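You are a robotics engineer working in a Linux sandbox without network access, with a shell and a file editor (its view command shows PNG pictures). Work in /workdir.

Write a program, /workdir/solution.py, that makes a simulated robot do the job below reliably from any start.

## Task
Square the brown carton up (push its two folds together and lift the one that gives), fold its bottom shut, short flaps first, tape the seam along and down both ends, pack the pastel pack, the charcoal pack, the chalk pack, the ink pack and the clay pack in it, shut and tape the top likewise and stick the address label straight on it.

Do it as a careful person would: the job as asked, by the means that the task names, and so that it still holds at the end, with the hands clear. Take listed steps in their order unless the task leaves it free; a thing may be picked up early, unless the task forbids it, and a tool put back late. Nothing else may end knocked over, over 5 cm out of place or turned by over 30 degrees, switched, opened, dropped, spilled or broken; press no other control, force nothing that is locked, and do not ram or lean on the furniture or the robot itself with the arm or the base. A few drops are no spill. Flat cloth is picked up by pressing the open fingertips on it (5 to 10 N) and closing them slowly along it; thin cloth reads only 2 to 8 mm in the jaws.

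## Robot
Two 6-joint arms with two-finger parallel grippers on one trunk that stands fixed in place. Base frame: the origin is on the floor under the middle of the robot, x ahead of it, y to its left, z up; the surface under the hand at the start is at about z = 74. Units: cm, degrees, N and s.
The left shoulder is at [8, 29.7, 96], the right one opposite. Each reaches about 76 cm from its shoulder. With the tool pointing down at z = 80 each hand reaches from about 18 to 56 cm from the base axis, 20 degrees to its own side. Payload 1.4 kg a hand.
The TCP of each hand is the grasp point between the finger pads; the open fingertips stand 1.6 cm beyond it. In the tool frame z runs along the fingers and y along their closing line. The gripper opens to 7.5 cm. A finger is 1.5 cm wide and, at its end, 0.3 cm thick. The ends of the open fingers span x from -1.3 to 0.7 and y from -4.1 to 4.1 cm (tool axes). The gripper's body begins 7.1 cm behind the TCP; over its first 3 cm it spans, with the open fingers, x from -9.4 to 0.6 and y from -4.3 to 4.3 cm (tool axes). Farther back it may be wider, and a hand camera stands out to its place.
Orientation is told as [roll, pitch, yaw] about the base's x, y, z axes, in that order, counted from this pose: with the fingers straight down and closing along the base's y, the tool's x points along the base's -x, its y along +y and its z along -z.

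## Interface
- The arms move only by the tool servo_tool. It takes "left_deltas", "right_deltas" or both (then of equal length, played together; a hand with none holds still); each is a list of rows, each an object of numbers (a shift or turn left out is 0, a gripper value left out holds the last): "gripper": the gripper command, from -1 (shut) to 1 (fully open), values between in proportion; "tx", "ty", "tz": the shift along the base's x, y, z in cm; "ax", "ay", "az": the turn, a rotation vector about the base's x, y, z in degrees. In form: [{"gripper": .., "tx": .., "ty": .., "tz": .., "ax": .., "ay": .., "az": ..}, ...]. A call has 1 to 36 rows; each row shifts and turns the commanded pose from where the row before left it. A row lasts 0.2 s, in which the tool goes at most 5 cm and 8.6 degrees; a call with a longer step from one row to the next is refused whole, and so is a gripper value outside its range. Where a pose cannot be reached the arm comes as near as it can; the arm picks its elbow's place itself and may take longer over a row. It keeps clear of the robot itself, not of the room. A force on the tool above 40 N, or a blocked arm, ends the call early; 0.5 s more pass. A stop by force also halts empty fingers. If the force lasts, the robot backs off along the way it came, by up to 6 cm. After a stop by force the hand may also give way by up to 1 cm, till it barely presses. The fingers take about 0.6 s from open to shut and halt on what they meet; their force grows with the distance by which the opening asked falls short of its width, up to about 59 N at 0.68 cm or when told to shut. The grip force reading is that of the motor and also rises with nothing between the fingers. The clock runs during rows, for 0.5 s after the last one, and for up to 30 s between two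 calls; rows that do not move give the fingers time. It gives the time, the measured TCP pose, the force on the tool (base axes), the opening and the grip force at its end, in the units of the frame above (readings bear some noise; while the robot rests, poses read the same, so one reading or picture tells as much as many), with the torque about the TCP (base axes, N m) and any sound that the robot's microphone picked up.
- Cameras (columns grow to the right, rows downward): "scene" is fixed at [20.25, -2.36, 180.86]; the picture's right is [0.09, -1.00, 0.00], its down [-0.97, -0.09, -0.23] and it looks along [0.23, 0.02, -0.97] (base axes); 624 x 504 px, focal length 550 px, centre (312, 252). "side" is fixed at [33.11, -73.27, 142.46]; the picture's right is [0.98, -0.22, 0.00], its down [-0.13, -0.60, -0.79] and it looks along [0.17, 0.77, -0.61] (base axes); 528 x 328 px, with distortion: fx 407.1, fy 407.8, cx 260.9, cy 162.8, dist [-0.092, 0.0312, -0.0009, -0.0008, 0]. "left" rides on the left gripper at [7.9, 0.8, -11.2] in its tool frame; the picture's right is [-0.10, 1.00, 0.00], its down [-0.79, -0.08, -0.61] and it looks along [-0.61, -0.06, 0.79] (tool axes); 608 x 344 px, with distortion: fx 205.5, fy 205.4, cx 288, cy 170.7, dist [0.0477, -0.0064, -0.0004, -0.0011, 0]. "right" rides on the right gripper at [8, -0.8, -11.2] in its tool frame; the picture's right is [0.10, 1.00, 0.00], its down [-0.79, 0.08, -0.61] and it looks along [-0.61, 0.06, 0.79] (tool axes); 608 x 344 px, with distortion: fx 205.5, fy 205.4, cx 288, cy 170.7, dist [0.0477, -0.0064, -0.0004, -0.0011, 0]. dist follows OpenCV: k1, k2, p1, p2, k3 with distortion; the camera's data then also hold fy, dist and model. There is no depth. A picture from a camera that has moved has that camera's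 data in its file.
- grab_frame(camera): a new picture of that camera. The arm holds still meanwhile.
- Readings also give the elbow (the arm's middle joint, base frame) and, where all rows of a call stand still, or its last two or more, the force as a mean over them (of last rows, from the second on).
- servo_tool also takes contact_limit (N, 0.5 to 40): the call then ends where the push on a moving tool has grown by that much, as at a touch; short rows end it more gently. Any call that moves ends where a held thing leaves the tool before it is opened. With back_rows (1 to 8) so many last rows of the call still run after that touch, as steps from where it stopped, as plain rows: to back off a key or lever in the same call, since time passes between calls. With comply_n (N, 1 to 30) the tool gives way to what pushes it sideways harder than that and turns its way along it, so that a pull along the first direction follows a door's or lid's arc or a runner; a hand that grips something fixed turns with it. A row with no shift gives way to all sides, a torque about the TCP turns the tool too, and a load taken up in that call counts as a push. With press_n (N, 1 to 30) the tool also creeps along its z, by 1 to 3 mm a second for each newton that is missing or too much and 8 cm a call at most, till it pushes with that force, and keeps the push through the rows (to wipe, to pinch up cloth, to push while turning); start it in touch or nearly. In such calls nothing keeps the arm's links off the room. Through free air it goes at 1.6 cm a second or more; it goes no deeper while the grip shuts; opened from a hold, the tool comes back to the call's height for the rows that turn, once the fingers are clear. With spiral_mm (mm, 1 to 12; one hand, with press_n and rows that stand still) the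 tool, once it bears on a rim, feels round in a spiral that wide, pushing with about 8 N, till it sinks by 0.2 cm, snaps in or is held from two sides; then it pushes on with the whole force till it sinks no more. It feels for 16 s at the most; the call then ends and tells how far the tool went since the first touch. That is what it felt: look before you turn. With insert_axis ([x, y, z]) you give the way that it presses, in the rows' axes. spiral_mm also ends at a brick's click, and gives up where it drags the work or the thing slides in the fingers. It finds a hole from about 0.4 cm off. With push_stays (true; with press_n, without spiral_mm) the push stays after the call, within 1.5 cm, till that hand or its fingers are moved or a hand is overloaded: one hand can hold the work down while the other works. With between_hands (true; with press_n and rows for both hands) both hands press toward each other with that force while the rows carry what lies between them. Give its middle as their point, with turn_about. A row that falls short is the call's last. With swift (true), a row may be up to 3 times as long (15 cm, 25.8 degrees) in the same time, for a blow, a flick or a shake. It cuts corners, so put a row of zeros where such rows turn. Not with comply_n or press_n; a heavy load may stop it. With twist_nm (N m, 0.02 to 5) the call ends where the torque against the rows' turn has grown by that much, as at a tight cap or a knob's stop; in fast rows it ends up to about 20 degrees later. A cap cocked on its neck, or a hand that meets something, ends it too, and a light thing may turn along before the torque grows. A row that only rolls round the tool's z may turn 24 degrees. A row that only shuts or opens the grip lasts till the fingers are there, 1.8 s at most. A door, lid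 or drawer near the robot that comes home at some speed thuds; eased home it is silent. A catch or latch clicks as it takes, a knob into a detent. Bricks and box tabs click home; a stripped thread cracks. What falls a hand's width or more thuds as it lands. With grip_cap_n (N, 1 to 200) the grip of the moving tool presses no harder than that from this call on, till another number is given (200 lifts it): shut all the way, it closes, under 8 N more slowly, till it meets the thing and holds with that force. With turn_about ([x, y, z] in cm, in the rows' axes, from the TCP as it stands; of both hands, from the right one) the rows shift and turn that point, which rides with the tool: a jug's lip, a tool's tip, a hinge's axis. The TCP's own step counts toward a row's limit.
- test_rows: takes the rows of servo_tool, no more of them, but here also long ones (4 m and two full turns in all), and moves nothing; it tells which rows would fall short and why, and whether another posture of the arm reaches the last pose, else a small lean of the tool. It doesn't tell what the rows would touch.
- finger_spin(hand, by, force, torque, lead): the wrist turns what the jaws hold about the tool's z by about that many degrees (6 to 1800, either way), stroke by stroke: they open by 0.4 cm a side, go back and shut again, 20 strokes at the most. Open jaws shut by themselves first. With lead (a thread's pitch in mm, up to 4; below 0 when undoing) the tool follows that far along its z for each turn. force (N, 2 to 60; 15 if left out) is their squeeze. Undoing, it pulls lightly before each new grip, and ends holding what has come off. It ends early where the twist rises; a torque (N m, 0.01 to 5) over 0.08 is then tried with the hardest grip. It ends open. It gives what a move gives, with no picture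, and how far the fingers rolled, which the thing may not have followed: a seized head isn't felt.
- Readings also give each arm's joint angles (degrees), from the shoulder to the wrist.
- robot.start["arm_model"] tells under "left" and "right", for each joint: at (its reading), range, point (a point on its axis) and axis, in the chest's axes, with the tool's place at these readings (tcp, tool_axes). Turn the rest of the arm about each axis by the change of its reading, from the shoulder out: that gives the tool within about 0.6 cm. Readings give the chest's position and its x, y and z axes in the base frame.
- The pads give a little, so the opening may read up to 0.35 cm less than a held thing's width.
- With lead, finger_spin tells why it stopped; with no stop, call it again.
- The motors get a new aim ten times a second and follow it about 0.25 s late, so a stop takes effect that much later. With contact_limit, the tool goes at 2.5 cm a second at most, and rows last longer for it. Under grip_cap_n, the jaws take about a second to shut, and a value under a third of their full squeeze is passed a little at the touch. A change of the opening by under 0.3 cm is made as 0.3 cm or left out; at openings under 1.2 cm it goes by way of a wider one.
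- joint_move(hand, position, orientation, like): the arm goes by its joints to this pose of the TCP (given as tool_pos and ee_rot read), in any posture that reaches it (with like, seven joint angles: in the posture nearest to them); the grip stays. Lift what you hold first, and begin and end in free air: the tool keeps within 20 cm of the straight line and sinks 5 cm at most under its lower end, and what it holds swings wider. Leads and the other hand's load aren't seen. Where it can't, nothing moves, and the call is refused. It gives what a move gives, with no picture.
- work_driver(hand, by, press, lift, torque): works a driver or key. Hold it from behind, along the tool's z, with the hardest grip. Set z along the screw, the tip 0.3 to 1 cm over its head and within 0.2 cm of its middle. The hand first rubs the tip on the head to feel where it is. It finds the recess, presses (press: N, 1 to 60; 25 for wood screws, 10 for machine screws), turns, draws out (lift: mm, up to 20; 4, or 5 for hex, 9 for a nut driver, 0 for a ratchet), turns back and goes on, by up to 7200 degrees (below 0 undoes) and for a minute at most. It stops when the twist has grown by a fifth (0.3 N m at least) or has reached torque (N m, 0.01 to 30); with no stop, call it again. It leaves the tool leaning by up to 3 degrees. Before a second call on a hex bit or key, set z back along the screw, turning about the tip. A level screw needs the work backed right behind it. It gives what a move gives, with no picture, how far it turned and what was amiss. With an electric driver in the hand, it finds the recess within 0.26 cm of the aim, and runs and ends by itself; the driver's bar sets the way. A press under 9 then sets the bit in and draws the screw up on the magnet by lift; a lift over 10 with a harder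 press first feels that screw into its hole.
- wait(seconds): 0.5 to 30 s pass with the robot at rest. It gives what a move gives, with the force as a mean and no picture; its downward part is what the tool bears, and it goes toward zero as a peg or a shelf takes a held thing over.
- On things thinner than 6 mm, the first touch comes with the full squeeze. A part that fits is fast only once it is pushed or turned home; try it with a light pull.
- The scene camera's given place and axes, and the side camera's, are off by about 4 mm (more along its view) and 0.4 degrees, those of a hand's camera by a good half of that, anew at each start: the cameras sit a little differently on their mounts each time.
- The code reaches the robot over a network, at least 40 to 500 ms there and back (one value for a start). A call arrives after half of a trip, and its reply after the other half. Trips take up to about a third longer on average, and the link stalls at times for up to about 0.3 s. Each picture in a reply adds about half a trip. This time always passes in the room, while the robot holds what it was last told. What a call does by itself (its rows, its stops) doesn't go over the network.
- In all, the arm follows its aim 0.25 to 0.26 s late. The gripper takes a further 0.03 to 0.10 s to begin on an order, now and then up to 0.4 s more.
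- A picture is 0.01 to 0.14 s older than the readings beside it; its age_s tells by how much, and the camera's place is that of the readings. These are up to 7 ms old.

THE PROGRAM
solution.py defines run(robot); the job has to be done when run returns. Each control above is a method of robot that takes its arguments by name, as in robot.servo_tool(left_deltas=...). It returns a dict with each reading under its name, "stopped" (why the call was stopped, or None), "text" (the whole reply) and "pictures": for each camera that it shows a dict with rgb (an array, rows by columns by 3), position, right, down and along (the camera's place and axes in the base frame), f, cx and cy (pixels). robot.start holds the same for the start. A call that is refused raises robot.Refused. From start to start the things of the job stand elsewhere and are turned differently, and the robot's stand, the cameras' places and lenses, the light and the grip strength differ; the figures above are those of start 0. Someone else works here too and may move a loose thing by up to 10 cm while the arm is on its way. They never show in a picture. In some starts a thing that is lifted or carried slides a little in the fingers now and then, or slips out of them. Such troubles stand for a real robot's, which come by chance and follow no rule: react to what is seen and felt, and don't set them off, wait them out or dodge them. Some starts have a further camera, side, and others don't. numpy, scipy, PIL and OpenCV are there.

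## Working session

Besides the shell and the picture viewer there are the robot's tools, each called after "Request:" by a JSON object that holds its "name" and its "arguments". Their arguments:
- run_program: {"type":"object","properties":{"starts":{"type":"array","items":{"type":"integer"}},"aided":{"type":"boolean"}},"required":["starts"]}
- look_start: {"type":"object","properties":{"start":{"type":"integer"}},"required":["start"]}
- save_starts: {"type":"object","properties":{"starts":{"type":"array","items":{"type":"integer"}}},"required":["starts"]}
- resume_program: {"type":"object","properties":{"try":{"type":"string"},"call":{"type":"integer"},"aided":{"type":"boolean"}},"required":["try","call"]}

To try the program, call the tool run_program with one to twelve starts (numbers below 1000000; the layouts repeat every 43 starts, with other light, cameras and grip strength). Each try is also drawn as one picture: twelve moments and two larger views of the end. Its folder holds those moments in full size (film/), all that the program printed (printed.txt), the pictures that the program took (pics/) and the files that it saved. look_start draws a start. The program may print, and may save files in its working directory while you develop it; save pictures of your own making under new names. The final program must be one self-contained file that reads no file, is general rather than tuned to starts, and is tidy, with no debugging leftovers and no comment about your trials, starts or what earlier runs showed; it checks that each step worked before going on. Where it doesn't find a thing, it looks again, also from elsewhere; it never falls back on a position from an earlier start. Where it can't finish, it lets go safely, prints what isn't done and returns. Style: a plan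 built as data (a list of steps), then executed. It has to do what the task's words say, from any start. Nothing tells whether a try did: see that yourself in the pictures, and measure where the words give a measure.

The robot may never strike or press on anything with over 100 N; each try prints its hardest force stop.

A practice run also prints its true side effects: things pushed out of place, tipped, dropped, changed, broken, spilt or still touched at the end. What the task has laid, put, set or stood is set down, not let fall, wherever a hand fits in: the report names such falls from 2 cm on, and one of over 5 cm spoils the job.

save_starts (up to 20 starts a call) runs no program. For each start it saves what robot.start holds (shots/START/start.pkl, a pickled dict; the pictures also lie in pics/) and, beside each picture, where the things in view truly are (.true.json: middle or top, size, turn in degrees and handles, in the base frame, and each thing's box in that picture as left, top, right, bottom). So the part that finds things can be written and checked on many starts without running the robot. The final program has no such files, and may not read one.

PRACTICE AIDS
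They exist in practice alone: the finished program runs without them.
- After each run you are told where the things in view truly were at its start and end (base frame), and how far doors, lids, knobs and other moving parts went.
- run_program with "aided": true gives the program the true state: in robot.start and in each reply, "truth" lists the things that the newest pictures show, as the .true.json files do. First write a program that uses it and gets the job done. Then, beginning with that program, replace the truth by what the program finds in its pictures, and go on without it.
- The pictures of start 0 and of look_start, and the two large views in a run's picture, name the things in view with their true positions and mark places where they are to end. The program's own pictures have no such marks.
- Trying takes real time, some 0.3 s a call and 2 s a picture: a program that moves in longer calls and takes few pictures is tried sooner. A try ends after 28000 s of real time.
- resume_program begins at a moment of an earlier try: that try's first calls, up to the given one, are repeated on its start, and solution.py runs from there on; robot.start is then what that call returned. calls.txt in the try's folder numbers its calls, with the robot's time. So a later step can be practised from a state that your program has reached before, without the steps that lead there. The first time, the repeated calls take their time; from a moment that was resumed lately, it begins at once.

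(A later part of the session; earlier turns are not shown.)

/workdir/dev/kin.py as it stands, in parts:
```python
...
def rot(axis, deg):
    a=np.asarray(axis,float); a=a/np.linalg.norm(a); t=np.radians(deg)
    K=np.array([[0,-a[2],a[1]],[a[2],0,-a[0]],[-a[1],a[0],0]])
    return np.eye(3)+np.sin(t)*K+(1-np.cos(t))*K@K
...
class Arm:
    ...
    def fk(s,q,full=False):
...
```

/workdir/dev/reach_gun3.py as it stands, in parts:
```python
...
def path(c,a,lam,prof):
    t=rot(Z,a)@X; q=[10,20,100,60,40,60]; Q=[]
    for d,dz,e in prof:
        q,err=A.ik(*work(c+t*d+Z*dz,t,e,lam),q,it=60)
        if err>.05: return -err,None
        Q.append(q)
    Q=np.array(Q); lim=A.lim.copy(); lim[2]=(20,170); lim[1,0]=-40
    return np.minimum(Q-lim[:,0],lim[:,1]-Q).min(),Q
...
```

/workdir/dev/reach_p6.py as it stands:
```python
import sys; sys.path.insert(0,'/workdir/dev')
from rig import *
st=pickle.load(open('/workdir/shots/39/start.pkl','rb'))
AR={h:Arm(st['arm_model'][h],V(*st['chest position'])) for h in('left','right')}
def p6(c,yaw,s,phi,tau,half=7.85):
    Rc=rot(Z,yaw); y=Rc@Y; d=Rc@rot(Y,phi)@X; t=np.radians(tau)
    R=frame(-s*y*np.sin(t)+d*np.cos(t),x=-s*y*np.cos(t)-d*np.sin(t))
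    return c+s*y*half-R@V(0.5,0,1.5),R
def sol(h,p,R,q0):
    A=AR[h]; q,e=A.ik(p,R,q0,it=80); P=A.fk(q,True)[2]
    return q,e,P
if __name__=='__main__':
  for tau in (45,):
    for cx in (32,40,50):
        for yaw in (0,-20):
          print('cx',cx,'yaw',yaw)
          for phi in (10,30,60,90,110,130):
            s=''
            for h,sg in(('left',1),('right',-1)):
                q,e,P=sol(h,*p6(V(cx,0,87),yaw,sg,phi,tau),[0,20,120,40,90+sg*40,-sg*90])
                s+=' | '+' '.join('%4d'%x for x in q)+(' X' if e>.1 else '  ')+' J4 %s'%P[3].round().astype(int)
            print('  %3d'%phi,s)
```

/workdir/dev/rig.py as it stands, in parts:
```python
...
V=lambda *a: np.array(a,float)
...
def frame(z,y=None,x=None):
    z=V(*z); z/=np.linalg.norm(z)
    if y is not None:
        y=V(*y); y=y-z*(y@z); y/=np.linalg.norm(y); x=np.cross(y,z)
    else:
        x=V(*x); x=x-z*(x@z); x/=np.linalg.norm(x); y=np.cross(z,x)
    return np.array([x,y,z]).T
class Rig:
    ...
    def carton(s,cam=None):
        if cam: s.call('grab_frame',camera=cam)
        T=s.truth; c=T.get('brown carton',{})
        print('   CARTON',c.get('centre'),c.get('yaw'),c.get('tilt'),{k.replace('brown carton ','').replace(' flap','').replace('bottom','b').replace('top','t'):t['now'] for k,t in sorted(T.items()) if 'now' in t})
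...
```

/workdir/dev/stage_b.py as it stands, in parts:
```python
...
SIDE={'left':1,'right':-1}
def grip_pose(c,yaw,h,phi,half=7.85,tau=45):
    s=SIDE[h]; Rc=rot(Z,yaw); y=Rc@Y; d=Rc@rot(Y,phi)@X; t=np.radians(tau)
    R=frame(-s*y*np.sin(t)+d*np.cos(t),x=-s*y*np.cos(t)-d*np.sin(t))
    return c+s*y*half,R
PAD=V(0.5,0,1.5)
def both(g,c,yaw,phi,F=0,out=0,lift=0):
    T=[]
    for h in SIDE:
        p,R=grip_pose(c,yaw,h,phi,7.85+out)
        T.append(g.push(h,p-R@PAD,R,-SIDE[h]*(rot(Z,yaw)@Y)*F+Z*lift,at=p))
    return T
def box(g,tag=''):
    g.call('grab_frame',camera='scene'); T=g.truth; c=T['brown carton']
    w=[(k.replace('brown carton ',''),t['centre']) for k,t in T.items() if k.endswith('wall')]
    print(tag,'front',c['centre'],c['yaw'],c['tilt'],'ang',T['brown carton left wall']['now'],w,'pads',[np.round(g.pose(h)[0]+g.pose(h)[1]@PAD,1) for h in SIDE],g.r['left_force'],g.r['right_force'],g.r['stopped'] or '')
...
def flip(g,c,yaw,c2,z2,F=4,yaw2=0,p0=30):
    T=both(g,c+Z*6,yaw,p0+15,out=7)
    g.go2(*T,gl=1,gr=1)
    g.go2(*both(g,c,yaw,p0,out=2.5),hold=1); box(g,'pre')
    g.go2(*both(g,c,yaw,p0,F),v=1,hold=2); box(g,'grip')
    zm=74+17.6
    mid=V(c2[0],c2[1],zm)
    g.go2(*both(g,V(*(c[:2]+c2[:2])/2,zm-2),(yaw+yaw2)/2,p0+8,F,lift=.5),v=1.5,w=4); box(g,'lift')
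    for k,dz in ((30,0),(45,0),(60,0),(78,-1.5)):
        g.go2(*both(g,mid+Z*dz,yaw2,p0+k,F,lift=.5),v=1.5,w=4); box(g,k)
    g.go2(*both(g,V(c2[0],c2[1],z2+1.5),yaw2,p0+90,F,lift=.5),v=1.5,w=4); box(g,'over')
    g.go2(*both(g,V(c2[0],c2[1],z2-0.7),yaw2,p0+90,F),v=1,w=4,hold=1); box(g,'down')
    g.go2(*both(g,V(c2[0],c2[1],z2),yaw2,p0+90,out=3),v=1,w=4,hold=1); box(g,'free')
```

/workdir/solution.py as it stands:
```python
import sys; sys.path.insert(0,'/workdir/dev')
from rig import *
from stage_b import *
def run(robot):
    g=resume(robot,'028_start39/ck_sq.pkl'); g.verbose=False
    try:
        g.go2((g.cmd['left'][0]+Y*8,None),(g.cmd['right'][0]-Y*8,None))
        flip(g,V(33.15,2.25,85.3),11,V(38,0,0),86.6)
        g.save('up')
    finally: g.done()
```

Request:
{"name": "resume_program", "arguments": {"try": "028_start39", "call": 40, "aided": true}}

```text
start 39: the program crashed; ended at 73 s after 2 calls; force stops 0; side effects: none; picture: runs/029_start39/film.png
truly, at the start (base frame, cm): brown carton middle [33.1, 3.2, 74.2], turned -80.0 degrees; pastel pack middle [41.2, 26.0, 75.2], turned -178.0 degrees; brown carton inside top [28.7, 2.5, 81.8], turned -80.0 degrees; charcoal pack middle [30.7, 37.0, 75.1], turned 94.0 degrees; chalk pack middle [55.1, 13.8, 75.4], turned -60.0 degrees; ink pack middle [63.8, 33.4, 76.0], turned -92.0 degrees; clay pack middle [63.3, 2.5, 75.2], turned -75.0 degrees; address label middle [68.5, -21.7, 81.5], turned -100.0 degrees; brown carton front bottom flap middle [24.3, 1.8, 74.2], turned to 0.0 degrees (shut 90.0, open 0.0); brown carton left bottom flap middle [24.1, 5.3, 74.8], turned to 0.0 degrees (shut 90.0, open 0.0); brown carton back bottom flap middle [26.8, -13.0, 75.1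], turned to 0.0 degrees (shut 90.0, open 0.0); brown carton left wall middle [32.5, 6.7, 74.8], turned to 2.0 degrees (shut 90.0, open 0.0); brown carton back wall middle [35.6, -11.5, 75.1], turned to 178.0 degrees (shut 90.0, open 0.0); brown carton right bottom flap middle [27.8, -16.4, 74.4], turned to -0.0 degrees (shut 90.0, open 0.0); brown carton right wall middle [36.2, -15.0, 74.4], turned to 2.0 degrees (shut 90.0, open 0.0); brown carton front top flap middle [41.8, 4.7, 74.2], turned to 0.0 degrees (shut 90.0, open 0.0)
truly, at the end (base frame, cm): brown carton middle [31.7, 9.8, 85.4], turned 101.0 degrees; pastel pack middle [41.2, 26.0, 75.2], turned -178.0 degrees; brown carton inside top [28.8, 1.4, 85.2], turned 101.0 degrees; charcoal pack middle [30.7, 37.0, 75.1], turned 94.0 degrees; chalk pack middle [55.1, 13.8, 75.4], turned -60.0 degrees; ink pack middle [63.8, 33.4, 76.0], turned -92.0 degrees; clay pack middle [63.3, 2.5, 75.2], turned -75.0 degrees; address label middle [68.5, -21.7, 81.5], turned -100.0 degrees; brown carton back wall middle [34.6, -5.3, 85.4], turned to 88.7 degrees (shut 90.0, open 0.0); brown carton front bottom flap middle [23.0, 8.1, 85.4], turned to -0.0 degrees (shut 90.0, open 0.0); brown carton back bottom flap middle [25.9, -7.0, 85.4], turned to -0.0 degrees (shut 90.0, open 0.0); brown carton front top flap middle [40.4, 11.5, 85.4], turned to -0.0 degrees (shut 90.0, open 0.0); brown carton back top flap middle [43.3, -3.6, 85.4], turned to -0.0 degrees (shut 90.0, open 0.0); brown carton left wall middle [33.2, 2.0, 96.5], turned to 91.3 degrees (shut 90.0, open 0.0); brown carton left bottom flap middle [24.9, 0.4, 96.5], turned to -0.0 degrees (shut 90.0, open 0.0); brown carton left top flap middle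 [41.5, 3.6, 96.5], turned to -0.0 degrees (shut 90.0, open 0.0)
truly, parts that move: brown carton front bottom flap turns from 90 (shut) to 0 (open) degrees: 0 at the start, 0 to 0 on the way, -0 at the end; brown carton left bottom flap turns from 90 (shut) to 0 (open) degrees: 0 at the start, 0 to 0 on the way, -0 at the end; brown carton back bottom flap turns from 90 (shut) to 0 (open) degrees: 0 at the start, 0 to 0 on the way, -0 at the end; brown carton left wall turns from 90 (shut) to 0 (open) degrees: 2 at the start, 2 to 135 on the way, 91.3 at the end; brown carton back wall turns from 90 (shut) to 0 (open) degrees: 178 at the start, 45 to 178 on the way, 88.7 at the end; brown carton right bottom flap turns from 90 (shut) to 0 (open) degrees: -0 at the start, -0 to 0.1 on the way, 0.1 at the end; brown carton right wall turns from 90 (shut) to 0 (open) degrees: 2 at the start, 2 to 2 on the way, 2 at the end; brown carton front top flap turns from 90 (shut) to 0 (open) degrees: 0 at the start, 0 to 0 on the way, -0 at the end
Traceback (most recent call last):
  File "solution.py", line 8, in run
    flip(g,V(33.15,2.25,85.3),11,V(38,0,0),86.6)
    ~~~~^^^^^^^^^^^^^^^^^^^^^^^^^^^^^^^^^^^^^^^^
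  File "/workdir/dev/stage_b.py", line 25, in flip
    g.go2(*both(g,c,yaw,p0,out=2.5),hold=1); box(g,'pre')
    ~~~~~^^^^^^^^^^^^^^^^^^^^^^^^^^^^^^^^^^
  File "/workdir/dev/rig.py", line 86, in go2
    return s.play({h:s.interp(s.cmd[h],T[h],n) for h in T},g,hold,**kw)
           ~~~~~~^^^^^^^^^^^^^^^^^^^^^^^^^^^^^^^^^^^^^^^^^^^^^^^^^^^^^^
  File "/workdir/dev/rig.py", line 58, in play
    if e>0.1 or q[2]<12: raise RuntimeError(f'unreachable {h} row {j} {b[0]} {rpy_of(b[1])} q{q} e{e}')
                         ^^^^^^^^^^^^^^^^^^^^^^^^^^^^^^^^^^^^^^^^^^^^^^^^^^^^^^^^^^^^^^^^^^^^^^^^^^^^^^
RuntimeError: unreachable left row 2 [29.38 16.88 88.  ] [-52.76  28.54  66.39] q[ -0.56  -9.52 175.   -35.43  53.87  97.06] e0.9018353500807451
```

```bash
cd /workdir; python3 - <<'EOF'
import sys; sys.path.insert(0,'/workdir/dev')
from rig import *
for n in (39,4,16):
  st=pickle.load(open(f'/workdir/shots/{n}/start.pkl','rb'))
  print(st['chest position'],st['chest axes'])
  for h in ('left','right'):
    A=Arm(st['arm_model'][h],V(*st['chest position']))
    p,R,P,Ax=A.fk(np.array([0,0,90,0,90,0.]),True)
    print(h,p,np.round(R,3).tolist()); 
    if n==39: print(np.c_[P,Ax]); print(A.lim.T)
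EOF
```

```text
[-0.01, -0.02, 96.0] [[1.0, 0.0004, 0.0], [-0.0004, 1.0, 0.0], [0.0, 0.0, 1.0]]
left [ 56.52  29.98 123.99] [[-0.0, 0.0, 1.0], [-0.0, 1.0, -0.0], [-1.0, -0.0, -0.0]]
[[  5.99  29.98  91.91   0.     0.    -1.  ]
 [  7.98  29.98  96.     0.     1.     0.  ]
 [  8.    29.98 122.4    0.     1.     0.  ]
 [ 32.49  29.98 128.39   0.     1.    -0.  ]
 [ 39.89  29.98 132.34   0.    -0.     1.  ]
 [ 43.42  29.98 128.39  -1.     0.     0.  ]]
[[-148.  -88.    2.  -88.    2. -118.]
 [ 173.  118.  175.   88.  178.  118.]]
right [ 56.52 -30.02 123.99] [[-0.0, 0.0, 1.0], [-0.0, 1.0, -0.0], [-1.0, -0.0, -0.0]]
[[  5.99 -30.02  91.91   0.     0.     1.  ]
 [  7.98 -30.02  96.     0.     1.     0.  ]
 [  7.98 -30.02 122.4    0.     1.     0.  ]
 [ 32.49 -30.02 128.4    0.     1.     0.  ]
 [ 39.89 -30.02 132.34  -0.     0.    -1.  ]
 [ 43.42 -30.03 128.4    1.    -0.    -0.  ]]
[[-148.  -88.    2.  -88.    2. -118.]
 [ 173.  118.  175.   88.  178.  118.]]
[-0.01, 0.01, 95.99] [[1.0, 0.0004, 0.0], [-0.0004, 1.0, 0.0], [0.0, 0.0, 1.0]]
left [ 56.52  30.01 124.  ] [[0.0, -0.0, 1.0], [0.0, 1.0, 0.0], [-1.0, 0.0, 0.0]]
right [ 56.52 -29.99 124.  ] [[0.0, -0.0, 1.0], [-0.0, 1.0, 0.0], [-1.0, -0.0, 0.0]]
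[-0.01, -0.01, 95.99] [[1.0, 0.0004, 0.0], [-0.0004, 1.0, 0.0], [0.0, 0.0, 1.0]]
left [ 56.52  29.98 123.98] [[-0.0, 0.0, 1.0], [-0.0, 1.0, -0.0], [-1.0, -0.0, -0.0]]
right [ 56.52 -30.01 123.99] [[-0.0, -0.0, 1.0], [0.0, 1.0, 0.0], [-1.0, 0.0, -0.0]]
```

```bash
cd /workdir; cat >> dev/kin.py <<'EOF'
LO=np.array([-148,-88,22,-88,2,-118.]); HI=np.array([173,118,175,88,178,118.])
def aik(h,p,R):
    """analytic IK, vectorised: returns q (..,6), margin (deg), points (elbow, J4, J5)"""
    s=1 if h=='left' else -1
    p=np.asarray(p,float); z=R[...,:,2]; y=R[...,:,1]
    W=p-16.63*z; d=W-np.array([6,30*s,96.]); a=np.arctan2(d[...,1],d[...,0])
    r=np.stack([np.cos(a),np.sin(a),0*a],-1); n=np.stack([-np.sin(a),np.cos(a),0*a],-1); up=np.array([0,0,1.])
    be=np.arcsin(np.clip((z*n).sum(-1),-1,1)); ga=np.arctan2(-z[...,2],(z*r).sum(-1))
    l=np.cos(ga)[...,None]*r-np.sin(ga)[...,None]*up
    u=(d*r).sum(-1)-2-7.4*np.cos(ga); v=d[...,2]+7.4*np.sin(ga); D=np.hypot(u,v)
    c=(D*D-26.4**2-25.22**2)/(2*26.4*25.22); bend=np.arccos(np.clip(c,-1,1))
    j2=np.arctan2(u,v)-np.arctan2(25.22*np.sin(bend),26.4+25.22*np.cos(bend))
    j3=np.degrees(bend)+13.76; j2d=np.degrees(j2); j4=np.degrees(ga)-j2d-j3+90
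    n2=np.cos(be)[...,None]*n-np.sin(be)[...,None]*l
    j6=np.degrees(np.arctan2((np.cross(n2,y)*z).sum(-1),(n2*y).sum(-1)))
    q=np.stack([-s*np.degrees(a),j2d,j3,j4,90+s*np.degrees(be),-s*j6],-1)
    m=np.minimum(q-LO,HI-q).min(-1)-np.maximum(D-51.6,0)*10
    el=np.array([6,30*s,96.])+r*(2+26.4*np.sin(j2))[...,None]+up*(26.4*np.cos(j2))[...,None]
    return q,m,(el,W-7.4*l,W)
EOF
python3 - <<'EOF'
import sys; sys.path.insert(0,'/workdir/dev')
from reach_p6 import *
from stage_b import grip_pose,PAD
rng=np.random.default_rng(0)
for h in AR:
    for k in range(2):
        q=V(10,20,100,30,90,0)+rng.uniform(-50,50,6); print(np.abs(aik(h,*AR[h].fk(q))[0]-q).max())
for tau in (35,45,55):
  for z in (85.5,91.5):
    print('tau',tau,'z',z,' yaw -20,-10,0,10,20')
    for cx in (30,34,38,42,46,50,54):
        s=''
        for yaw in (-20,-10,0,10,20):
            ok=[]
            for phi in range(0,150,5):
                m=min(aik(h,(lambda p,R:p-R@PAD)(*grip_pose(V(cx,0,z),yaw,h,phi,tau=tau)),grip_pose(V(cx,0,z),yaw,h,phi,tau=tau)[1])[1] for h in AR)
                if m>5: ok.append(phi)
            s+='  %3d..%3d%s'%(ok[0],ok[-1],' ' if len(ok)==(ok[-1]-ok[0])/5+1 else '*') if ok else '      --   '
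        print('  ',cx,s)
EOF
```

```text
6.9613702197237775
6.721729171270141
10.418577336100398
9.54372146845244
tau 35 z 85.5  yaw -20,-10,0,10,20
   30       --         --     125..140       --         --   
   34       --         --      35..135*      --         --   
   38       --      25.. 30    25..125*   25.. 30       --   
   42       --      25.. 30    25..120    25.. 30       --   
   46    20.. 25    20.. 35    20..115    20.. 35    20.. 25 
   50    20.. 25    20.. 40    15..105    20.. 40    20.. 25 
   54    15.. 30    15.. 45    10..100    15.. 45    15.. 30 
tau 35 z 91.5  yaw -20,-10,0,10,20
   30       --         --     125..130       --         --   
   34       --         --      30..125*      --         --   
   38    15.. 15    15.. 30    15..120*   15.. 30    15.. 15 
   42    15.. 20    15.. 30    15..110    15.. 30    15.. 20 
   46    10.. 25    10.. 35    10..105    10.. 35    10.. 25 
   50    10.. 25    10.. 40    10..100    10.. 40    10.. 25 
   54     5.. 30     5.. 45     5.. 90     5.. 45     5.. 30 
tau 45 z 85.5  yaw -20,-10,0,10,20
   30       --         --     125..145       --         --   
   34       --         --      35..140*      --         --   
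   38       --      30.. 35    30..130    30.. 35       --   
   42       --      30.. 40    25..125    30.. 40       --   
   46    25.. 25    25.. 40    20..120    25.. 40    25.. 25 
   50    20.. 30    20.. 45    15..110    20.. 45    20.. 30 
   54    15.. 30    15.. 50    10..100    15.. 50    15.. 30 
tau 45 z 91.5  yaw -20,-10,0,10,20
   30       --         --      40..135*      --         --   
   34       --         --      30..130*      --         --   
   38    20.. 20    20.. 35    15..125    20.. 35    20.. 20 
   42    15.. 25    15.. 40    15..120    15.. 40    15.. 25 
   46    15.. 25    15.. 40    10..110    15.. 40    15.. 25 
   50    10.. 30    10.. 45     5..105    10.. 45    10.. 30 
   54    10.. 30     5.. 50     0.. 95     5.. 50    10.. 30 
tau 55 z 85.5  yaw -20,-10,0,10,20
   30       --         --      50..145*      --         --   
   34       --         --      35..145*      --         --   
   38       --      35.. 35    30..140    35.. 35       --   
   42       --      30.. 40    25..130    30.. 40       --   
   46    30.. 30    25.. 45    20..125    25.. 45    30.. 30 
   50    25.. 30    20.. 50    15..115    20.. 50    25.. 30 
   54    20.. 35    15.. 50     5..105    15.. 50    20.. 35 
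tau 55 z 91.5  yaw -20,-10,0,10,20
   30       --         --      45..145*      --         --   
   34       --         --      20..135*      --         --   
   38       --      20.. 35    20..130    20.. 35       --   
   42    20.. 30    20.. 40    15..125    20.. 40    20.. 30 
   46    20.. 30    15.. 45    10..120    15.. 45    20.. 30 
   50    15.. 30    10.. 50     5..110    10.. 50    15.. 30 
   54    10.. 35     5.. 50     0..100     5.. 50    10.. 35 
```

```bash
cd /workdir; python3 - <<'EOF'
import sys; sys.path.insert(0,'/workdir/dev')
from reach_p6 import *
for h in AR:
    for q in (V(0,0,90,0,90,0),V(20,10,100,30,60,40),V(-20,40,60,-30,130,-70)):
        print(h,q,aik(h,*AR[h].fk(q))[0])
EOF
```

```text
left [ 0.  0. 90.  0. 90.  0.] [  0.04  -1.48 101.6  -10.11  90.03   0.01]
left [ 20.  10. 100.  30.  60.  40.] [ 24.3    2.69 110.98  24.56  62.81  43.7 ]
left [-20.  40.  60. -30. 130. -70.] [-23.68  34.77  73.61 -37.4  126.53 -68.43]
right [ 0.  0. 90.  0. 90.  0.] [ -0.04  -1.47 101.6  -10.12  89.96  -0.  ]
right [ 20.  10. 100.  30.  60.  40.] [ 24.23   2.66 111.03  24.57  62.77  43.65]
right [-20.  40.  60. -30. 130. -70.] [-23.73  34.82  73.52 -37.35 126.48 -68.42]
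```

```bash
cd /workdir; sed -i 's/W=p-16.63\*z;/W=p-16.63*z-4.4*R[...,:,0];/' dev/kin.py
python3 - <<'EOF'
import sys; sys.path.insert(0,'/workdir/dev')
from reach_p6 import *
from stage_b import grip_pose,PAD
for h in AR:
    for q in (V(20,10,100,30,60,40),V(-20,40,60,-30,130,-70)):
        print(np.abs(aik(h,*AR[h].fk(q))[0]-q).max())
def mg(h,c,yaw,phi,tau):
    p,R=grip_pose(c,yaw,h,phi,tau=tau); return aik(h,p-R@PAD,R)[1]
for tau in (45,55):
  for z in (85.5,91.5):
    print('tau',tau,'z',z,' yaw 0,10,20,30')
    for cx in (30,34,38,42,46,50,54):
        s=''
        for yaw in (0,10,20,30):
            ok=[phi for phi in range(0,150,5) if min(mg(h,V(cx,0,z),yaw,phi,tau) for h in AR)>5]
            s+='  %3d..%3d%s'%(ok[0],ok[-1],' ' if len(ok)==(ok[-1]-ok[0])/5+1 else '*') if ok else '      --   '
        print('  ',cx,s)
EOF
```

```text
0.037340978434080796
0.13853536267187394
0.04314247131443949
0.04030164268812797
tau 45 z 85.5  yaw 0,10,20,30
   30    50..145       --         --         --   
   34    35..140       --         --         --   
   38    30..135    35.. 45       --         --   
   42    25..130    30.. 50       --         --   
   46    15..120    25.. 60    30.. 35       --   
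   50    10..115    20.. 65    25.. 35    25.. 25 
   54     5..105    10.. 70    15.. 35    20.. 25 
tau 45 z 91.5  yaw 0,10,20,30
   30    40..140       --         --         --   
   34    20..135    40.. 40       --         --   
   38    15..125    20.. 45       --         --   
   42    15..120    15.. 50    20.. 30    20.. 20 
   46    10..115    15.. 60    15.. 35    15.. 25 
   50     5..110    10.. 65    15.. 35    15.. 25 
   54     0..100     5.. 70    10.. 35    10.. 25 
tau 55 z 85.5  yaw 0,10,20,30
   30    40..145       --         --         --   
   34    35..145    45.. 45       --         --   
   38    25..140    40.. 50       --         --   
   42    20..135    30.. 55       --         --   
   46    15..125    25.. 55    35.. 35       --   
   50    10..120    15.. 60    25.. 35       --   
   54     0..110    10.. 65    20.. 40    25.. 25 
tau 55 z 91.5  yaw 0,10,20,30
   30    35..145       --         --         --   
   34    20..140    40.. 45       --         --   
   38    15..135    25.. 50    30.. 30       --   
   42    10..130    20.. 55    25.. 35    25.. 25 
   46     5..120    15.. 55    20.. 35    20.. 25 
   50     0..115     5.. 60    15.. 35    15.. 25 
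   54     0..105     0.. 65     5.. 40    10.. 25 
```

```bash
cd /workdir; cat > dev/reach_p7.py <<'EOF'
import sys; sys.path.insert(0,'/workdir/dev')
from rig import *
SIDE={'left':1,'right':-1}
PADW=V(-1.0,0,1.55)
def gp(c,yaw,h,phi,tau,half=7.85):
    s=SIDE[h]; Rc=rot(Z,yaw); y=Rc@Y; d=Rc@rot(Y,phi)@X; t=np.radians(tau)
    R=frame(-s*y*np.sin(t)+d*np.cos(t),x=s*y*np.cos(t)+d*np.sin(t))
    return c+s*y*half-R@PADW,R
if __name__=='__main__':
 for tau in (55,65,75):
  for z in (85.5,91.5):
    print('tau',tau,'z',z,' yaw 0,10,20,30,40')
    for cx in (30,34,38,42,46,50,54):
        s=''
        for yaw in (0,10,20,30,40):
            ok=[phi for phi in range(-30,180,5) if min(aik(h,*gp(V(cx,0,z),yaw,h,phi,tau))[1] for h in SIDE)>5]
            s+='  %3d..%3d%s'%(ok[0],ok[-1],' ' if len(ok)==(ok[-1]-ok[0])/5+1 else '*') if ok else '      --   '
        print('  ',cx,s)
EOF
python3 dev/reach_p7.py
```

```text
tau 55 z 85.5  yaw 0,10,20,30,40
   30    55..150    65..135    70..120    70..105       --   
   34    40..140    50..125    55..110    85..100       --   
   38    30..135    35..120    35..105       --         --   
   42    25..130    30..110    35.. 95       --         --   
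   46    20..120    25..105    30.. 90       --         --   
   50    15..110    20.. 95    25.. 80       --         --   
   54    10..105    15.. 85    20.. 70       --         --   
tau 55 z 91.5  yaw 0,10,20,30,40
   30    45..140    50..125    45..110    30.. 95*      --   
   34    30..135    40..120    40..105    25.. 90*      --   
   38    20..130    20..110    25.. 95    20.. 20       --   
   42    15..120    20..105    20.. 90    15.. 15       --   
   46    10..115    15..100    15.. 85    15.. 15       --   
   50    10..105    10.. 90    15.. 75    10.. 10       --   
   54     5..100     5.. 85    10.. 65    10.. 10       --   
tau 65 z 85.5  yaw 0,10,20,30,40
   30    55..155    75..135    90..120       --         --   
   34    40..150    55..130    70..110       --         --   
   38    30..140    40..120    45..100       --         --   
   42    25..135    35..115    80.. 95       --         --   
   46    20..125    30..105       --         --         --   
   50    15..120    25.. 95       --         --         --   
   54    10..110    15.. 85    20.. 20       --         --   
tau 65 z 91.5  yaw 0,10,20,30,40
   30    45..150    60..130    70..110       --         --   
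   34    30..145    45..120    55..100       --         --   
   38    20..135    25..115    35.. 95       --         --   
   42    15..130    20..105    25.. 85*      --         --   
   46    10..120    15..100    20.. 25       --         --   
   50     5..115    10.. 90    15.. 20       --         --   
   54     0..105     5.. 80    10.. 20       --         --   
tau 75 z 85.5  yaw 0,10,20,30,40
   30    50..155    80..140   115..115       --         --   
   34    40..160    60..130       --         --         --   
   38    35..155    50..120       --         --         --   
   42    25..145    40..115       --         --         --   
   46    20..140    35..105       --         --         --   
   50    10..130    25.. 95       --         --         --   
   54     5..115    15.. 80       --         --         --   
tau 75 z 91.5  yaw 0,10,20,30,40
   30    45..155    70..130       --         --         --   
   34    25..155    45..125       --         --         --   
   38    20..150    30..115       --         --         --   
   42    15..140    25..105       --         --         --   
   46    10..135    20.. 95       --         --         --   
   50     5..125    10.. 90       --         --         --   
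   54    -5..115     0.. 80       --         --         --   
```

```bash
cd /workdir; python3 - <<'EOF'
s=open('dev/stage_b.py').read()
s=s.replace("half=7.85,tau=45","half=7.85,tau=58").replace("x=-s*y*np.cos(t)-d*np.sin(t))","x=s*y*np.cos(t)+d*np.sin(t))").replace("PAD=V(0.5,0,1.5)","PAD=V(-1.0,0,1.55)")
s=s.replace("T=both(g,c+Z*6,yaw,p0+15,out=7)","T=both(g,c+Z*6,yaw,p0+15,out=6)")
open('dev/stage_b.py','w').write(s)
s=open('solution.py').read()
s=s.replace("V(38,0,0),86.6)","V(34,0,0),86.6,p0=50)")
open('solution.py','w').write(s)
EOF
```

```text
(no output)
```

Request:
{"name": "resume_program", "arguments": {"try": "028_start39", "call": 40, "aided": true}}

```text
start 39: the program ran to its end; ended at 93 s after 22 calls; force stops 0; side effects: none; picture: runs/030_start39/film.png
truly, at the start (base frame, cm): brown carton middle [33.1, 3.2, 74.2], turned -80.0 degrees; pastel pack middle [41.2, 26.0, 75.2], turned -178.0 degrees; brown carton inside top [28.7, 2.5, 81.8], turned -80.0 degrees; charcoal pack middle [30.7, 37.0, 75.1], turned 94.0 degrees; chalk pack middle [55.1, 13.8, 75.4], turned -60.0 degrees; ink pack middle [63.8, 33.4, 76.0], turned -92.0 degrees; clay pack middle [63.3, 2.5, 75.2], turned -75.0 degrees; address label middle [68.5, -21.7, 81.5], turned -100.0 degrees; brown carton front bottom flap middle [24.3, 1.8, 74.2], turned to 0.0 degrees (shut 90.0, open 0.0); brown carton left bottom flap middle [24.1, 5.3, 74.8], turned to 0.0 degrees (shut 90.0, open 0.0); brown carton back bottom flap middle [26.8, -13.0, 75.1], turned to 0.0 degrees (shut 90.0, open 0.0); brown carton left wall middle [32.5, 6.7, 74.8], turned to 2.0 degrees (shut 90.0, open 0.0); brown carton back wall middle [35.6, -11.5, 75.1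], turned to 178.0 degrees (shut 90.0, open 0.0); brown carton right bottom flap middle [27.8, -16.4, 74.4], turned to -0.0 degrees (shut 90.0, open 0.0); brown carton right wall middle [36.2, -15.0, 74.4], turned to 2.0 degrees (shut 90.0, open 0.0); brown carton front top flap middle [41.8, 4.7, 74.2], turned to 0.0 degrees (shut 90.0, open 0.0)
truly, at the end (base frame, cm): brown carton middle [35.1, 7.9, 85.3], turned -89.0 degrees; pastel pack middle [41.2, 26.0, 75.2], turned -178.0 degrees; brown carton inside top [30.9, 0.1, 85.7], turned -89.0 degrees; charcoal pack middle [30.7, 37.0, 75.1], turned 94.0 degrees; chalk pack middle [55.1, 13.8, 75.4], turned -60.0 degrees; ink pack middle [63.8, 33.4, 76.0], turned -92.0 degrees; clay pack middle [63.3, 2.5, 75.2], turned -75.0 degrees; address label middle [68.5, -21.7, 81.5], turned -100.0 degrees; brown carton back wall middle [35.5, -7.5, 85.4], turned to 92.6 degrees (shut 90.0, open 0.0); brown carton back bottom flap middle [26.6, -7.7, 85.4], turned to -0.0 degrees (shut 90.0, open 0.0); brown carton front bottom flap middle [26.3, 7.6, 85.3], turned to 0.7 degrees (shut 90.0, open 0.0); brown carton front top flap middle [44.0, 8.1, 85.3], turned to 0.2 degrees (shut 90.0, open 0.0); brown carton back top flap middle [44.4, -7.3, 85.4], turned to -0.0 degrees (shut 90.0, open 0.0); brown carton left wall middle [35.3, 0.7, 96.5], turned to 87.4 degrees (shut 90.0, open 0.0); brown carton right wall middle [35.3, -0.3, 74.2], turned to 87.4 degrees (shut 90.0, open 0.0); brown carton left bottom flap middle [26.8, 0.4, 96.5], turned to 0.0 degrees (shut 90.0, open 0.0)
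truly, parts that move: brown carton front bottom flap turns from 90 (shut) to 0 (open) degrees: 0 at the start, 0 to 0.7 on the way, 0.7 at the end; brown carton left bottom flap turns from 90 (shut) to 0 (open) degrees: 0 at the start, 0 to 0 on the way, 0 at the end; brown carton back bottom flap turns from 90 (shut) to 0 (open) degrees: 0 at the start, 0 to 0 on the way, -0 at the end; brown carton left wall turns from 90 (shut) to 0 (open) degrees: 2 at the start, 2 to 91.3 on the way, 87.4 at the end; brown carton back wall turns from 90 (shut) to 0 (open) degrees: 178 at the start, 88.7 to 178 on the way, 92.6 at the end; brown carton right bottom flap turns from 90 (shut) to 0 (open) degrees: -0 at the start, -0 to -0 on the way, -0 at the end; brown carton right wall turns from 90 (shut) to 0 (open) degrees: 2 at the start, 2 to 87.4 on the way, 87.4 at the end; brown carton front top flap turns from 90 (shut) to 0 (open) degrees: 0 at the start, 0 to 0.2 on the way, 0.2 at the end
1.0 91 ang 91.3 [('left wall', [33.2, 2.0, 96.5]), ('back wall', [34.6, -5.3, 85.4]), ('right wall', [35.6, -13.0, 74.5])] pads [array([32.4, 12.1, 86.3]), array([35.3, -8. , 85.7])] [-0.2, 0.7, 2.0] [0.5, -1.3, 1.7] 
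grip front [32.5, 10.4, 85.3] -83.0 86 ang 86.4 [('left wall', [33.3, 3.5, 96.5]), ('back wall', [34.2, -4.8, 85.4]), ('right wall', [35.6, -13.0, 74.5])] pads [array([31.3,  9.7, 85.5]), array([34.4, -4.9, 86.2])] [-0.7, 4.0, 1.7] [0.6, -3.0, 1.0] 
lift front [34.0, 9.3, 85.7] -87.0 87 ang 85.0 [('left wall', [34.4, 2.2, 96.7]), ('back wall', [34.9, -6.1, 85.4]), ('right wall', [35.6, -13.0, 74.5])] pads [array([33.1,  8.9, 89.4]), array([33.9, -6. , 89.6])] [-1.0, 2.4, -3.0] [-0.5, -3.0, -1.1] 
30 front [35.2, 7.5, 85.3] -91.0 84 ang 83.9 [('left wall', [35.1, 1.0, 96.4]), ('back wall', [35.0, -7.8, 85.3]), ('right wall', [35.6, -13.0, 74.5])] pads [array([34.4,  7.7, 91.8]), array([34.1, -7.4, 91.8])] [-2.1, 2.8, -1.1] [-1.9, -2.7, -0.9] 
45 front [35.0, 7.5, 85.3] -89.0 84 ang 83.7 [('left wall', [34.9, 1.0, 96.4]), ('back wall', [34.9, -7.9, 85.3]), ('right wall', [35.6, -13.0, 74.5])] pads [array([34.1,  7.7, 91.6]), array([34.1, -7.4, 91.9])] [-2.9, 1.8, -1.8] [-2.8, -2.5, -0.8] 
60 front [34.8, 7.4, 85.3] -88.0 84 ang 83.7 [('left wall', [34.8, 0.9, 96.4]), ('back wall', [34.9, -8.0, 85.3]), ('right wall', [35.6, -13.0, 74.5])] pads [array([34.1,  7.8, 91.5]), array([34.1, -7.4, 91.8])] [-4.0, 1.8, -1.5] [-3.2, -1.7, -0.3] 
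78 front [34.5, 7.4, 85.3] -88.0 84 ang 84.2 [('left wall', [34.7, 0.8, 96.4]), ('back wall', [35.0, -8.0, 85.3]), ('right wall', [35.6, -13.0, 74.5])] pads [array([34. ,  7.7, 90.1]), array([33.7, -7.7, 90.1])] [-3.8, 1.7, 0.4] [-3.4, -2.7, 0.3] 
over front [35.0, 7.7, 85.3] -88.0 87 ang 86.6 [('left wall', [35.2, 0.6, 96.5]), ('back wall', [35.4, -7.7, 85.4]), ('right wall', [35.6, -13.0, 74.5])] pads [array([33.6,  7.7, 88.2]), array([33.7, -7.6, 88.4])] [-3.3, 2.5, 0.2] [-3.7, -3.2, 0.7] 
down front [35.3, 7.8, 85.3] -89.0 87 ang 87.3 [('left wall', [35.4, 0.7, 96.5]), ('back wall', [35.5, -7.5, 85.4]), ('right wall', [35.6, -13.0, 74.5])] pads [array([33.8,  7.7, 86.6]), array([33.9, -7.5, 86.7])] [-0.3, 2.8, 1.1] [-1.7, -2.8, 0.5] 
free front [35.1, 7.9, 85.3] -89.0 87 ang 87.4 [('left wall', [35.3, 0.7, 96.5]), ('back wall', [35.5, -7.5, 85.4]), ('right wall', [35.6, -13.0, 74.5])] pads [array([34. , 10.6, 86.9]), array([ 34.2, -10.5,  87. ])] [-4.1, -1.2, 0.0] [-2.5, 0.7, 1.1] 
CHECKPOINT up call 62 t 92.6
```

```bash
cd /workdir; sed -i 's/p0=50)/p0=50,F=8)/' solution.py; python3 - <<'EOF'
s=open('/workdir/dev/stage_b.py').read()
s=s.replace("""w=[(k.replace('brown carton ',''),t['centre']) for k,t in T.items() if k.endswith('wall')]""","""w=[(k[13],t['centre'],t['axis']) for k,t in T.items() if k.endswith('back wall')]""")
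open('/workdir/dev/stage_b.py','w').write(s)
EOF
```

```text
(no output)
```

Request:
{"name": "resume_program", "arguments": {"try": "028_start39", "call": 40, "aided": true}}

```text
start 39: the program ran to its end; ended at 94 s after 22 calls; force stops 0; side effects: none; picture: runs/031_start39/film.png
truly, at the start (base frame, cm): brown carton middle [33.1, 3.2, 74.2], turned -80.0 degrees; pastel pack middle [41.2, 26.0, 75.2], turned -178.0 degrees; brown carton inside top [28.7, 2.5, 81.8], turned -80.0 degrees; charcoal pack middle [30.7, 37.0, 75.1], turned 94.0 degrees; chalk pack middle [55.1, 13.8, 75.4], turned -60.0 degrees; ink pack middle [63.8, 33.4, 76.0], turned -92.0 degrees; clay pack middle [63.3, 2.5, 75.2], turned -75.0 degrees; address label middle [68.5, -21.7, 81.5], turned -100.0 degrees; brown carton front bottom flap middle [24.3, 1.8, 74.2], turned to 0.0 degrees (shut 90.0, open 0.0); brown carton left bottom flap middle [24.1, 5.3, 74.8], turned to 0.0 degrees (shut 90.0, open 0.0); brown carton back bottom flap middle [26.8, -13.0, 75.1], turned to 0.0 degrees (shut 90.0, open 0.0); brown carton left wall middle [32.5, 6.7, 74.8], turned to 2.0 degrees (shut 90.0, open 0.0); brown carton back wall middle [35.6, -11.5, 75.1], turned to 178.0 degrees (shut 90.0, open 0.0); brown carton right bottom flap middle [27.8, -16.4, 74.4], turned to -0.0 degrees (shut 90.0, open 0.0); brown carton right wall middle [36.2, -15.0, 74.4], turned to 2.0 degrees (shut 90.0, open 0.0); brown carton front top flap middle [41.8, 4.7, 74.2], turned to 0.0 degrees (shut 90.0, open 0.0)
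truly, at the end (base frame, cm): brown carton middle [36.6, 8.0, 85.2], turned -87.0 degrees; pastel pack middle [41.2, 26.0, 75.2], turned -178.0 degrees; charcoal pack middle [30.7, 37.0, 75.1], turned 94.0 degrees; chalk pack middle [55.1, 13.8, 75.4], turned -60.0 degrees; ink pack middle [63.8, 33.4, 76.0], turned -92.0 degrees; clay pack middle [63.3, 2.5, 75.2], turned -75.0 degrees; address label middle [68.5, -21.7, 81.5], turned -100.0 degrees; brown carton back bottom flap middle [28.6, -7.8, 85.3], turned to -0.0 degrees (shut 90.0, open 0.0); brown carton back wall middle [37.4, -7.3, 85.3], turned to 99.1 degrees (shut 90.0, open 0.0); brown carton front bottom flap middle [27.7, 7.5, 85.2], turned to 0.6 degrees (shut 90.0, open 0.0); brown carton front top flap middle [45.5, 8.5, 85.2], turned to 0.0 degrees (shut 90.0, open 0.0); brown carton left wall middle [36.9, 2.0, 96.3], turned to 80.9 degrees (shut 90.0, open 0.0); brown carton back top flap middle [46.3, -6.9, 85.3], turned to -0.0 degrees (shut 90.0, open 0.0); brown carton left bottom flap middle [28.4, 1.6, 96.3], turned to 0.0 degrees (shut 90.0, open 0.0); brown carton right bottom flap middle [28.6, -1.9, 74.2], turned to 0.2 degrees (shut 90.0, open 0.0); brown carton right wall middle [37.1, -1.4, 74.2], turned to 80.9 degrees (shut 90.0, open 0.0)
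truly, parts that move: brown carton front bottom flap turns from 90 (shut) to 0 (open) degrees: 0 at the start, 0 to 0.6 on the way, 0.6 at the end; brown carton left bottom flap turns from 90 (shut) to 0 (open) degrees: 0 at the start, 0 to 0 on the way, 0 at the end; brown carton back bottom flap turns from 90 (shut) to 0 (open) degrees: 0 at the start, 0 to 0 on the way, -0 at the end; brown carton left wall turns from 90 (shut) to 0 (open) degrees: 2 at the start, 2 to 91.3 on the way, 80.9 at the end; brown carton back wall turns from 90 (shut) to 0 (open) degrees: 178 at the start, 88.7 to 178 on the way, 99.1 at the end; brown carton right bottom flap turns from 90 (shut) to 0 (open) degrees: -0 at the start, -0 to 0.2 on the way, 0.2 at the end; brown carton right wall turns from 90 (shut) to 0 (open) degrees: 2 at the start, 2 to 80.9 on the way, 80.9 at the end; brown carton front top flap turns from 90 (shut) to 0 (open) degrees: 0 at the start, 0 to 0 on the way, 0 at the end
pre front [31.7, 9.8, 85.4] 101.0 91 ang 91.3 [('b', [34.6, -5.3, 85.4], [-0.98, -0.19, 0.0])] pads [array([32.5, 12.1, 86.4]), array([35.5, -7.9, 85.9])] [-0.3, 0.2, 2.2] [0.5, -1.3, 1.8] 
grip front [32.4, 10.4, 85.3] -83.0 86 ang 86.2 [('b', [34.2, -4.9, 85.4], [-0.99, -0.11, 0.0])] pads [array([31.3,  9.6, 85.8]), array([34.3, -4.9, 86.2])] [-1.3, 8.2, 2.4] [1.6, -7.3, 1.2] 
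lift front [35.2, 8.0, 92.0] -90.0 83 ang 56.4 [('b', [35.3, -5.7, 85.3], [-1.0, -0.01, 0.0])] pads [array([32.9,  7.4, 91.2]), array([33.8, -5.2, 90.6])] [-0.8, 1.1, -2.6] [-0.3, -2.0, -1.1] 
30 front [36.4, 6.5, 93.1] -93.0 82 ang 50.5 [('b', [35.6, -6.6, 85.2], [-1.0, 0.06, 0.0])] pads [array([33.7,  6.2, 93.1]), array([33.7, -6. , 93.1])] [-2.4, 1.0, -0.9] [-2.4, -0.8, -0.8] 
45 front [36.7, 6.5, 93.0] -104.0 82 ang 51.2 [('b', [35.9, -6.8, 85.4], [-1.0, 0.04, 0.03])] pads [array([33.9,  6.1, 93.1]), array([34. , -6.1, 92.9])] [-2.9, 0.2, -1.3] [-2.6, -1.0, -0.8] 
60 front [38.1, 6.6, 93.1] -114.0 83 ang 51.6 [('b', [37.6, -6.6, 85.5], [-1.0, 0.01, 0.06])] pads [array([33.6,  6.3, 92.9]), array([33.9, -6.2, 92.7])] [-4.2, 0.0, -1.3] [-3.3, -0.3, -0.3] 
78 front [37.6, 6.8, 93.1] -103.0 83 ang 52.1 [('b', [37.8, -6.4, 85.4], [-1.0, -0.03, 0.03])] pads [array([33.7,  6.2, 91.3]), array([33.8, -6.4, 91.2])] [-4.4, 0.0, 0.6] [-3.5, -1.1, 0.5] 
over front [36.6, 7.0, 93.2] -86.0 85 ang 52.8 [('b', [37.6, -6.1, 85.3], [-1.0, -0.08, 0.0])] pads [array([34. ,  6.2, 89.1]), array([34.1, -6.4, 88.9])] [-3.1, 0.9, 0.1] [-3.7, -1.8, 0.3] 
down front [36.5, 7.2, 93.1] -86.0 85 ang 53.2 [('b', [37.5, -5.9, 85.3], [-1.0, -0.08, 0.0])] pads [array([33.8,  6.3, 87.5]), array([34.1, -6.3, 87.4])] [-1.1, 1.5, 1.1] [-2.5, -1.6, 0.5] 
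free front [36.6, 8.0, 85.2] -87.0 81 ang 80.9 [('b', [37.4, -7.3, 85.3], [-1.0, -0.06, 0.0])] pads [array([34. , 10.5, 87. ]), array([ 34.1, -10.5,  87.1])] [-4.0, -1.1, 0.0] [-3.2, 0.7, 1.1] 
CHECKPOINT up call 62 t 93.5
```

```bash
cd /workdir
cat > dev/reach_pinch.py <<'EOF'
import sys; sys.path.insert(0,'/workdir/dev')
from rig import *
def pinch(C,yaw,rho,sig,phi,s,side=1,depth=5.0):
    Rb=rot(Z,yaw)@rot(Y,rho); a=np.radians(sig); b=np.radians(phi)
    f=V(-np.cos(a),side*np.sin(a),0); n=V(side*np.sin(a),np.cos(a),0)
    return C+Rb@(V(-5.1,7.7*side,s)+f*depth),Rb@frame(-f*np.cos(b)-Z*np.sin(b),y=n)
def cz(rho): return 74+12.55*np.sin(np.radians(rho))+11.3*np.cos(np.radians(rho))
def clear(p,R):
    pts=np.array([[7.9,0,-11.2],[-9,0,-9],[-4.4,0,-16.6],[0,4,-9],[0,-4,-9]])@R.T+p
    return np.hypot(np.maximum(pts[:,0]-15,0),np.maximum(pts[:,2]-89,0)).min()-3
if __name__=='__main__':
  for phi,s in ((10,0),(20,0),(30,0),(10,6),(20,6),(30,6),(20,-4)):
    print('phi',phi,'s',s)
    for cx in (34,38,42,46):
        out=''
        for cy in (-4,4):
            for yaw in (0,-20,-40):
                m=max(min(aik('left',*pinch(V(cx,cy,85.3),yaw,0,sg,phi,s))[1],4*clear(*pinch(V(cx,cy,85.3),yaw,0,sg,phi,s))) for sg in(0,15,30))
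                out+=' %4d'%m
            out+=' |'
        for cy in (-4,4):
            out+='  end %4d'%min(aik('left',*pinch(V(cx,cy,cz(r)+1),-30,r,20,phi,s))[1] for r in (45,60,75,90))
        print('  ',cx,out)
EOF
python3 dev/reach_pinch.py
```

```text
phi 10 s 0
   34   -12  -10    7 |  -12  -41   13 |  end  -40  end  -15
   38    -7   -4   15 |  -10  -14   15 |  end  -71  end  -48
   42     4   -1   22 |    3   -2   16 |  end -104  end  -82
   46    13    4   28 |    5    6   17 |  end -137  end -116
phi 20 s 0
   34   -12    0   16 |  -12   -6   18 |  end  -75  end  -47
   38    -3    7   25 |   -8    2   24 |  end -107  end  -81
   42    10   16   34 |    2   10   24 |  end -140  end -115
   46    21   23   34 |   17   20   31 |  end -174  end -150
phi 30 s 0
   34   -12    7   22 |  -12    1   23 |  end -106  end  -75
   38    -5   14   31 |   -5    9   33 |  end -139  end -109
   42    10   22   41 |    6   17   34 |  end -172  end -144
   46    24   31   41 |   17   27   38 |  end -206  end -179
phi 10 s 6
   34   -12   -1   13 |  -12   -6   14 |  end  -92  end  -65
   38     0    5   22 |   -7    0   15 |  end -124  end  -99
   42     8   13   29 |    5    8   19 |  end -157  end -133
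   46    21   20   30 |   14   17   28 |  end -191  end -168
phi 20 s 6
   34   -12    6   21 |  -12    2   24 |  end -129  end -100
   38    -3   12   29 |   -3    8   24 |  end -162  end -134
   42    12   19   35 |    5   16   26 |  end -195  end -168
   46    21   27   37 |   18   24   35 |  end -229  end -203
phi 30 s 6
   34    -7    7   29 |   -7    7   31 |  end -162  end -130
   38    -3   21   37 |   -3   17   34 |  end -195  end -164
   42    11   28   43 |   11   25   34 |  end -228  end -199
   46    27   36   45 |   21   33   43 |  end -262  end -234
phi 20 s -4
   34   -12   -7   15 |  -12  -15   17 |  end  -40  end  -19
   38    -3    2   24 |  -10    1   24 |  end  -72  end  -46
   42     5   12   34 |    2   10   24 |  end -104  end  -80
   46    18   18   34 |   16   19   31 |  end -138  end -115
```

```bash
cd /workdir; python3 - <<'EOF'
import sys; sys.path.insert(0,'/workdir/dev')
from reach_pinch import *
print('start: sig 30,45,60 | end(min over rho 45..90): sig 45,60,75,90')
for phi,s in ((0,0),(15,0),(30,0),(0,-4),(15,-4),(30,-4),(0,5),(15,5)):
    print('phi',phi,'s',s)
    for cx in (34,38,42,46):
        out=''
        for sg in (30,45,60):
            P=pinch(V(cx,0,85.3),0,0,sg,phi,s); out+=' %4d/%2d'%(aik('left',*P)[1],clear(*P))
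        out+=' |'
        for sg in (45,60,75,90):
            out+=' %4d'%min(aik('left',*pinch(V(cx,0,cz(r)+.7),0,r,sg,phi,s))[1] for r in (30,45,60,75,90))
        print('  ',cx,out)
EOF
```

```text
start: sig 30,45,60 | end(min over rho 45..90): sig 45,60,75,90
phi 0 s 0
   34   -83/-3 -100/-2  -80/ 0 |    9    8   12    0
   38   -68/-2  -72/ 0  -53/ 4 |   14   15   13    0
   42   -52/ 0  -50/ 3  -36/ 8 |   20   23   13   -1
   46   -38/ 4  -35/ 7  -24/12 |   24   28   13   -1
phi 15 s 0
   34    -9/-3  -26/-1   -8/ 0 |   16   16    5  -37
   38    -4/ 0   -6/ 2    0/ 4 |    9   10   -2  -46
   42     1/ 3    2/ 6    9/ 8 |    1    1  -12  -60
   46     6/ 6   10/ 9   18/12 |  -22  -14  -36  -99
phi 30 s 0
   34     2/-3    0/-2    2/ 1 |   -7  -10  -23  -46
   38     6/-1    5/ 1   10/ 5 |  -17  -21  -35  -59
   42    11/ 2   12/ 5   18/ 9 |  -50  -51  -68  -97
   46    18/ 6   20/ 9   27/13 |  -87  -90 -108 -137
phi 0 s -4
   34   -84/-3  -95/-3  -82/ 0 |    0    0    5  -13
   38   -74/-3  -77/ 0  -62/ 4 |    5    7   13   -5
   42   -61/ 0  -59/ 3  -46/ 8 |   12   15   13    0
   46   -48/ 4  -44/ 7  -33/12 |   19   24   13   -1
phi 15 s -4
   34   -42/-3  -64/-2  -38/ 0 |   15   15   12  -29
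   38   -31/-1  -35/ 0  -14/ 4 |   16   16    5  -37
   42   -20/ 1  -17/ 4    0/ 8 |    9   10   -2  -46
   46    -9/ 5   -5/ 8   10/12 |    1    1  -12  -60
phi 30 s -4
   34    -1/-3   -4/-2    0/ 1 |    0   -2  -14  -36
   38     3/-1    2/ 1    7/ 5 |   -7  -10  -23  -46
   42     9/ 2   10/ 5   16/ 9 |  -17  -21  -35  -59
   46    16/ 6   18/ 9   25/13 |  -50  -51  -68  -97
phi 0 s 5
   34   -59/-3 -116/-1  -54/ 0 |   21   20   13    0
   38   -39/ 0  -44/ 2  -27/ 4 |   26   26   13   -1
   42   -26/ 3  -25/ 5  -16/ 8 |   22   28   13   -1
   46   -17/ 6  -15/ 9   -8/12 |    9   21   13   -1
phi 15 s 5
   34    -3/-3   -6/-1   -2/ 1 |    8    8   -4  -49
   38     0/ 0   -1/ 2    4/ 5 |   -1   -1  -15  -66
   42     4/ 3    5/ 6   12/ 9 |  -31  -26  -46 -109
   46    10/ 7   12/10   20/13 |  -69  -65  -86 -149
```

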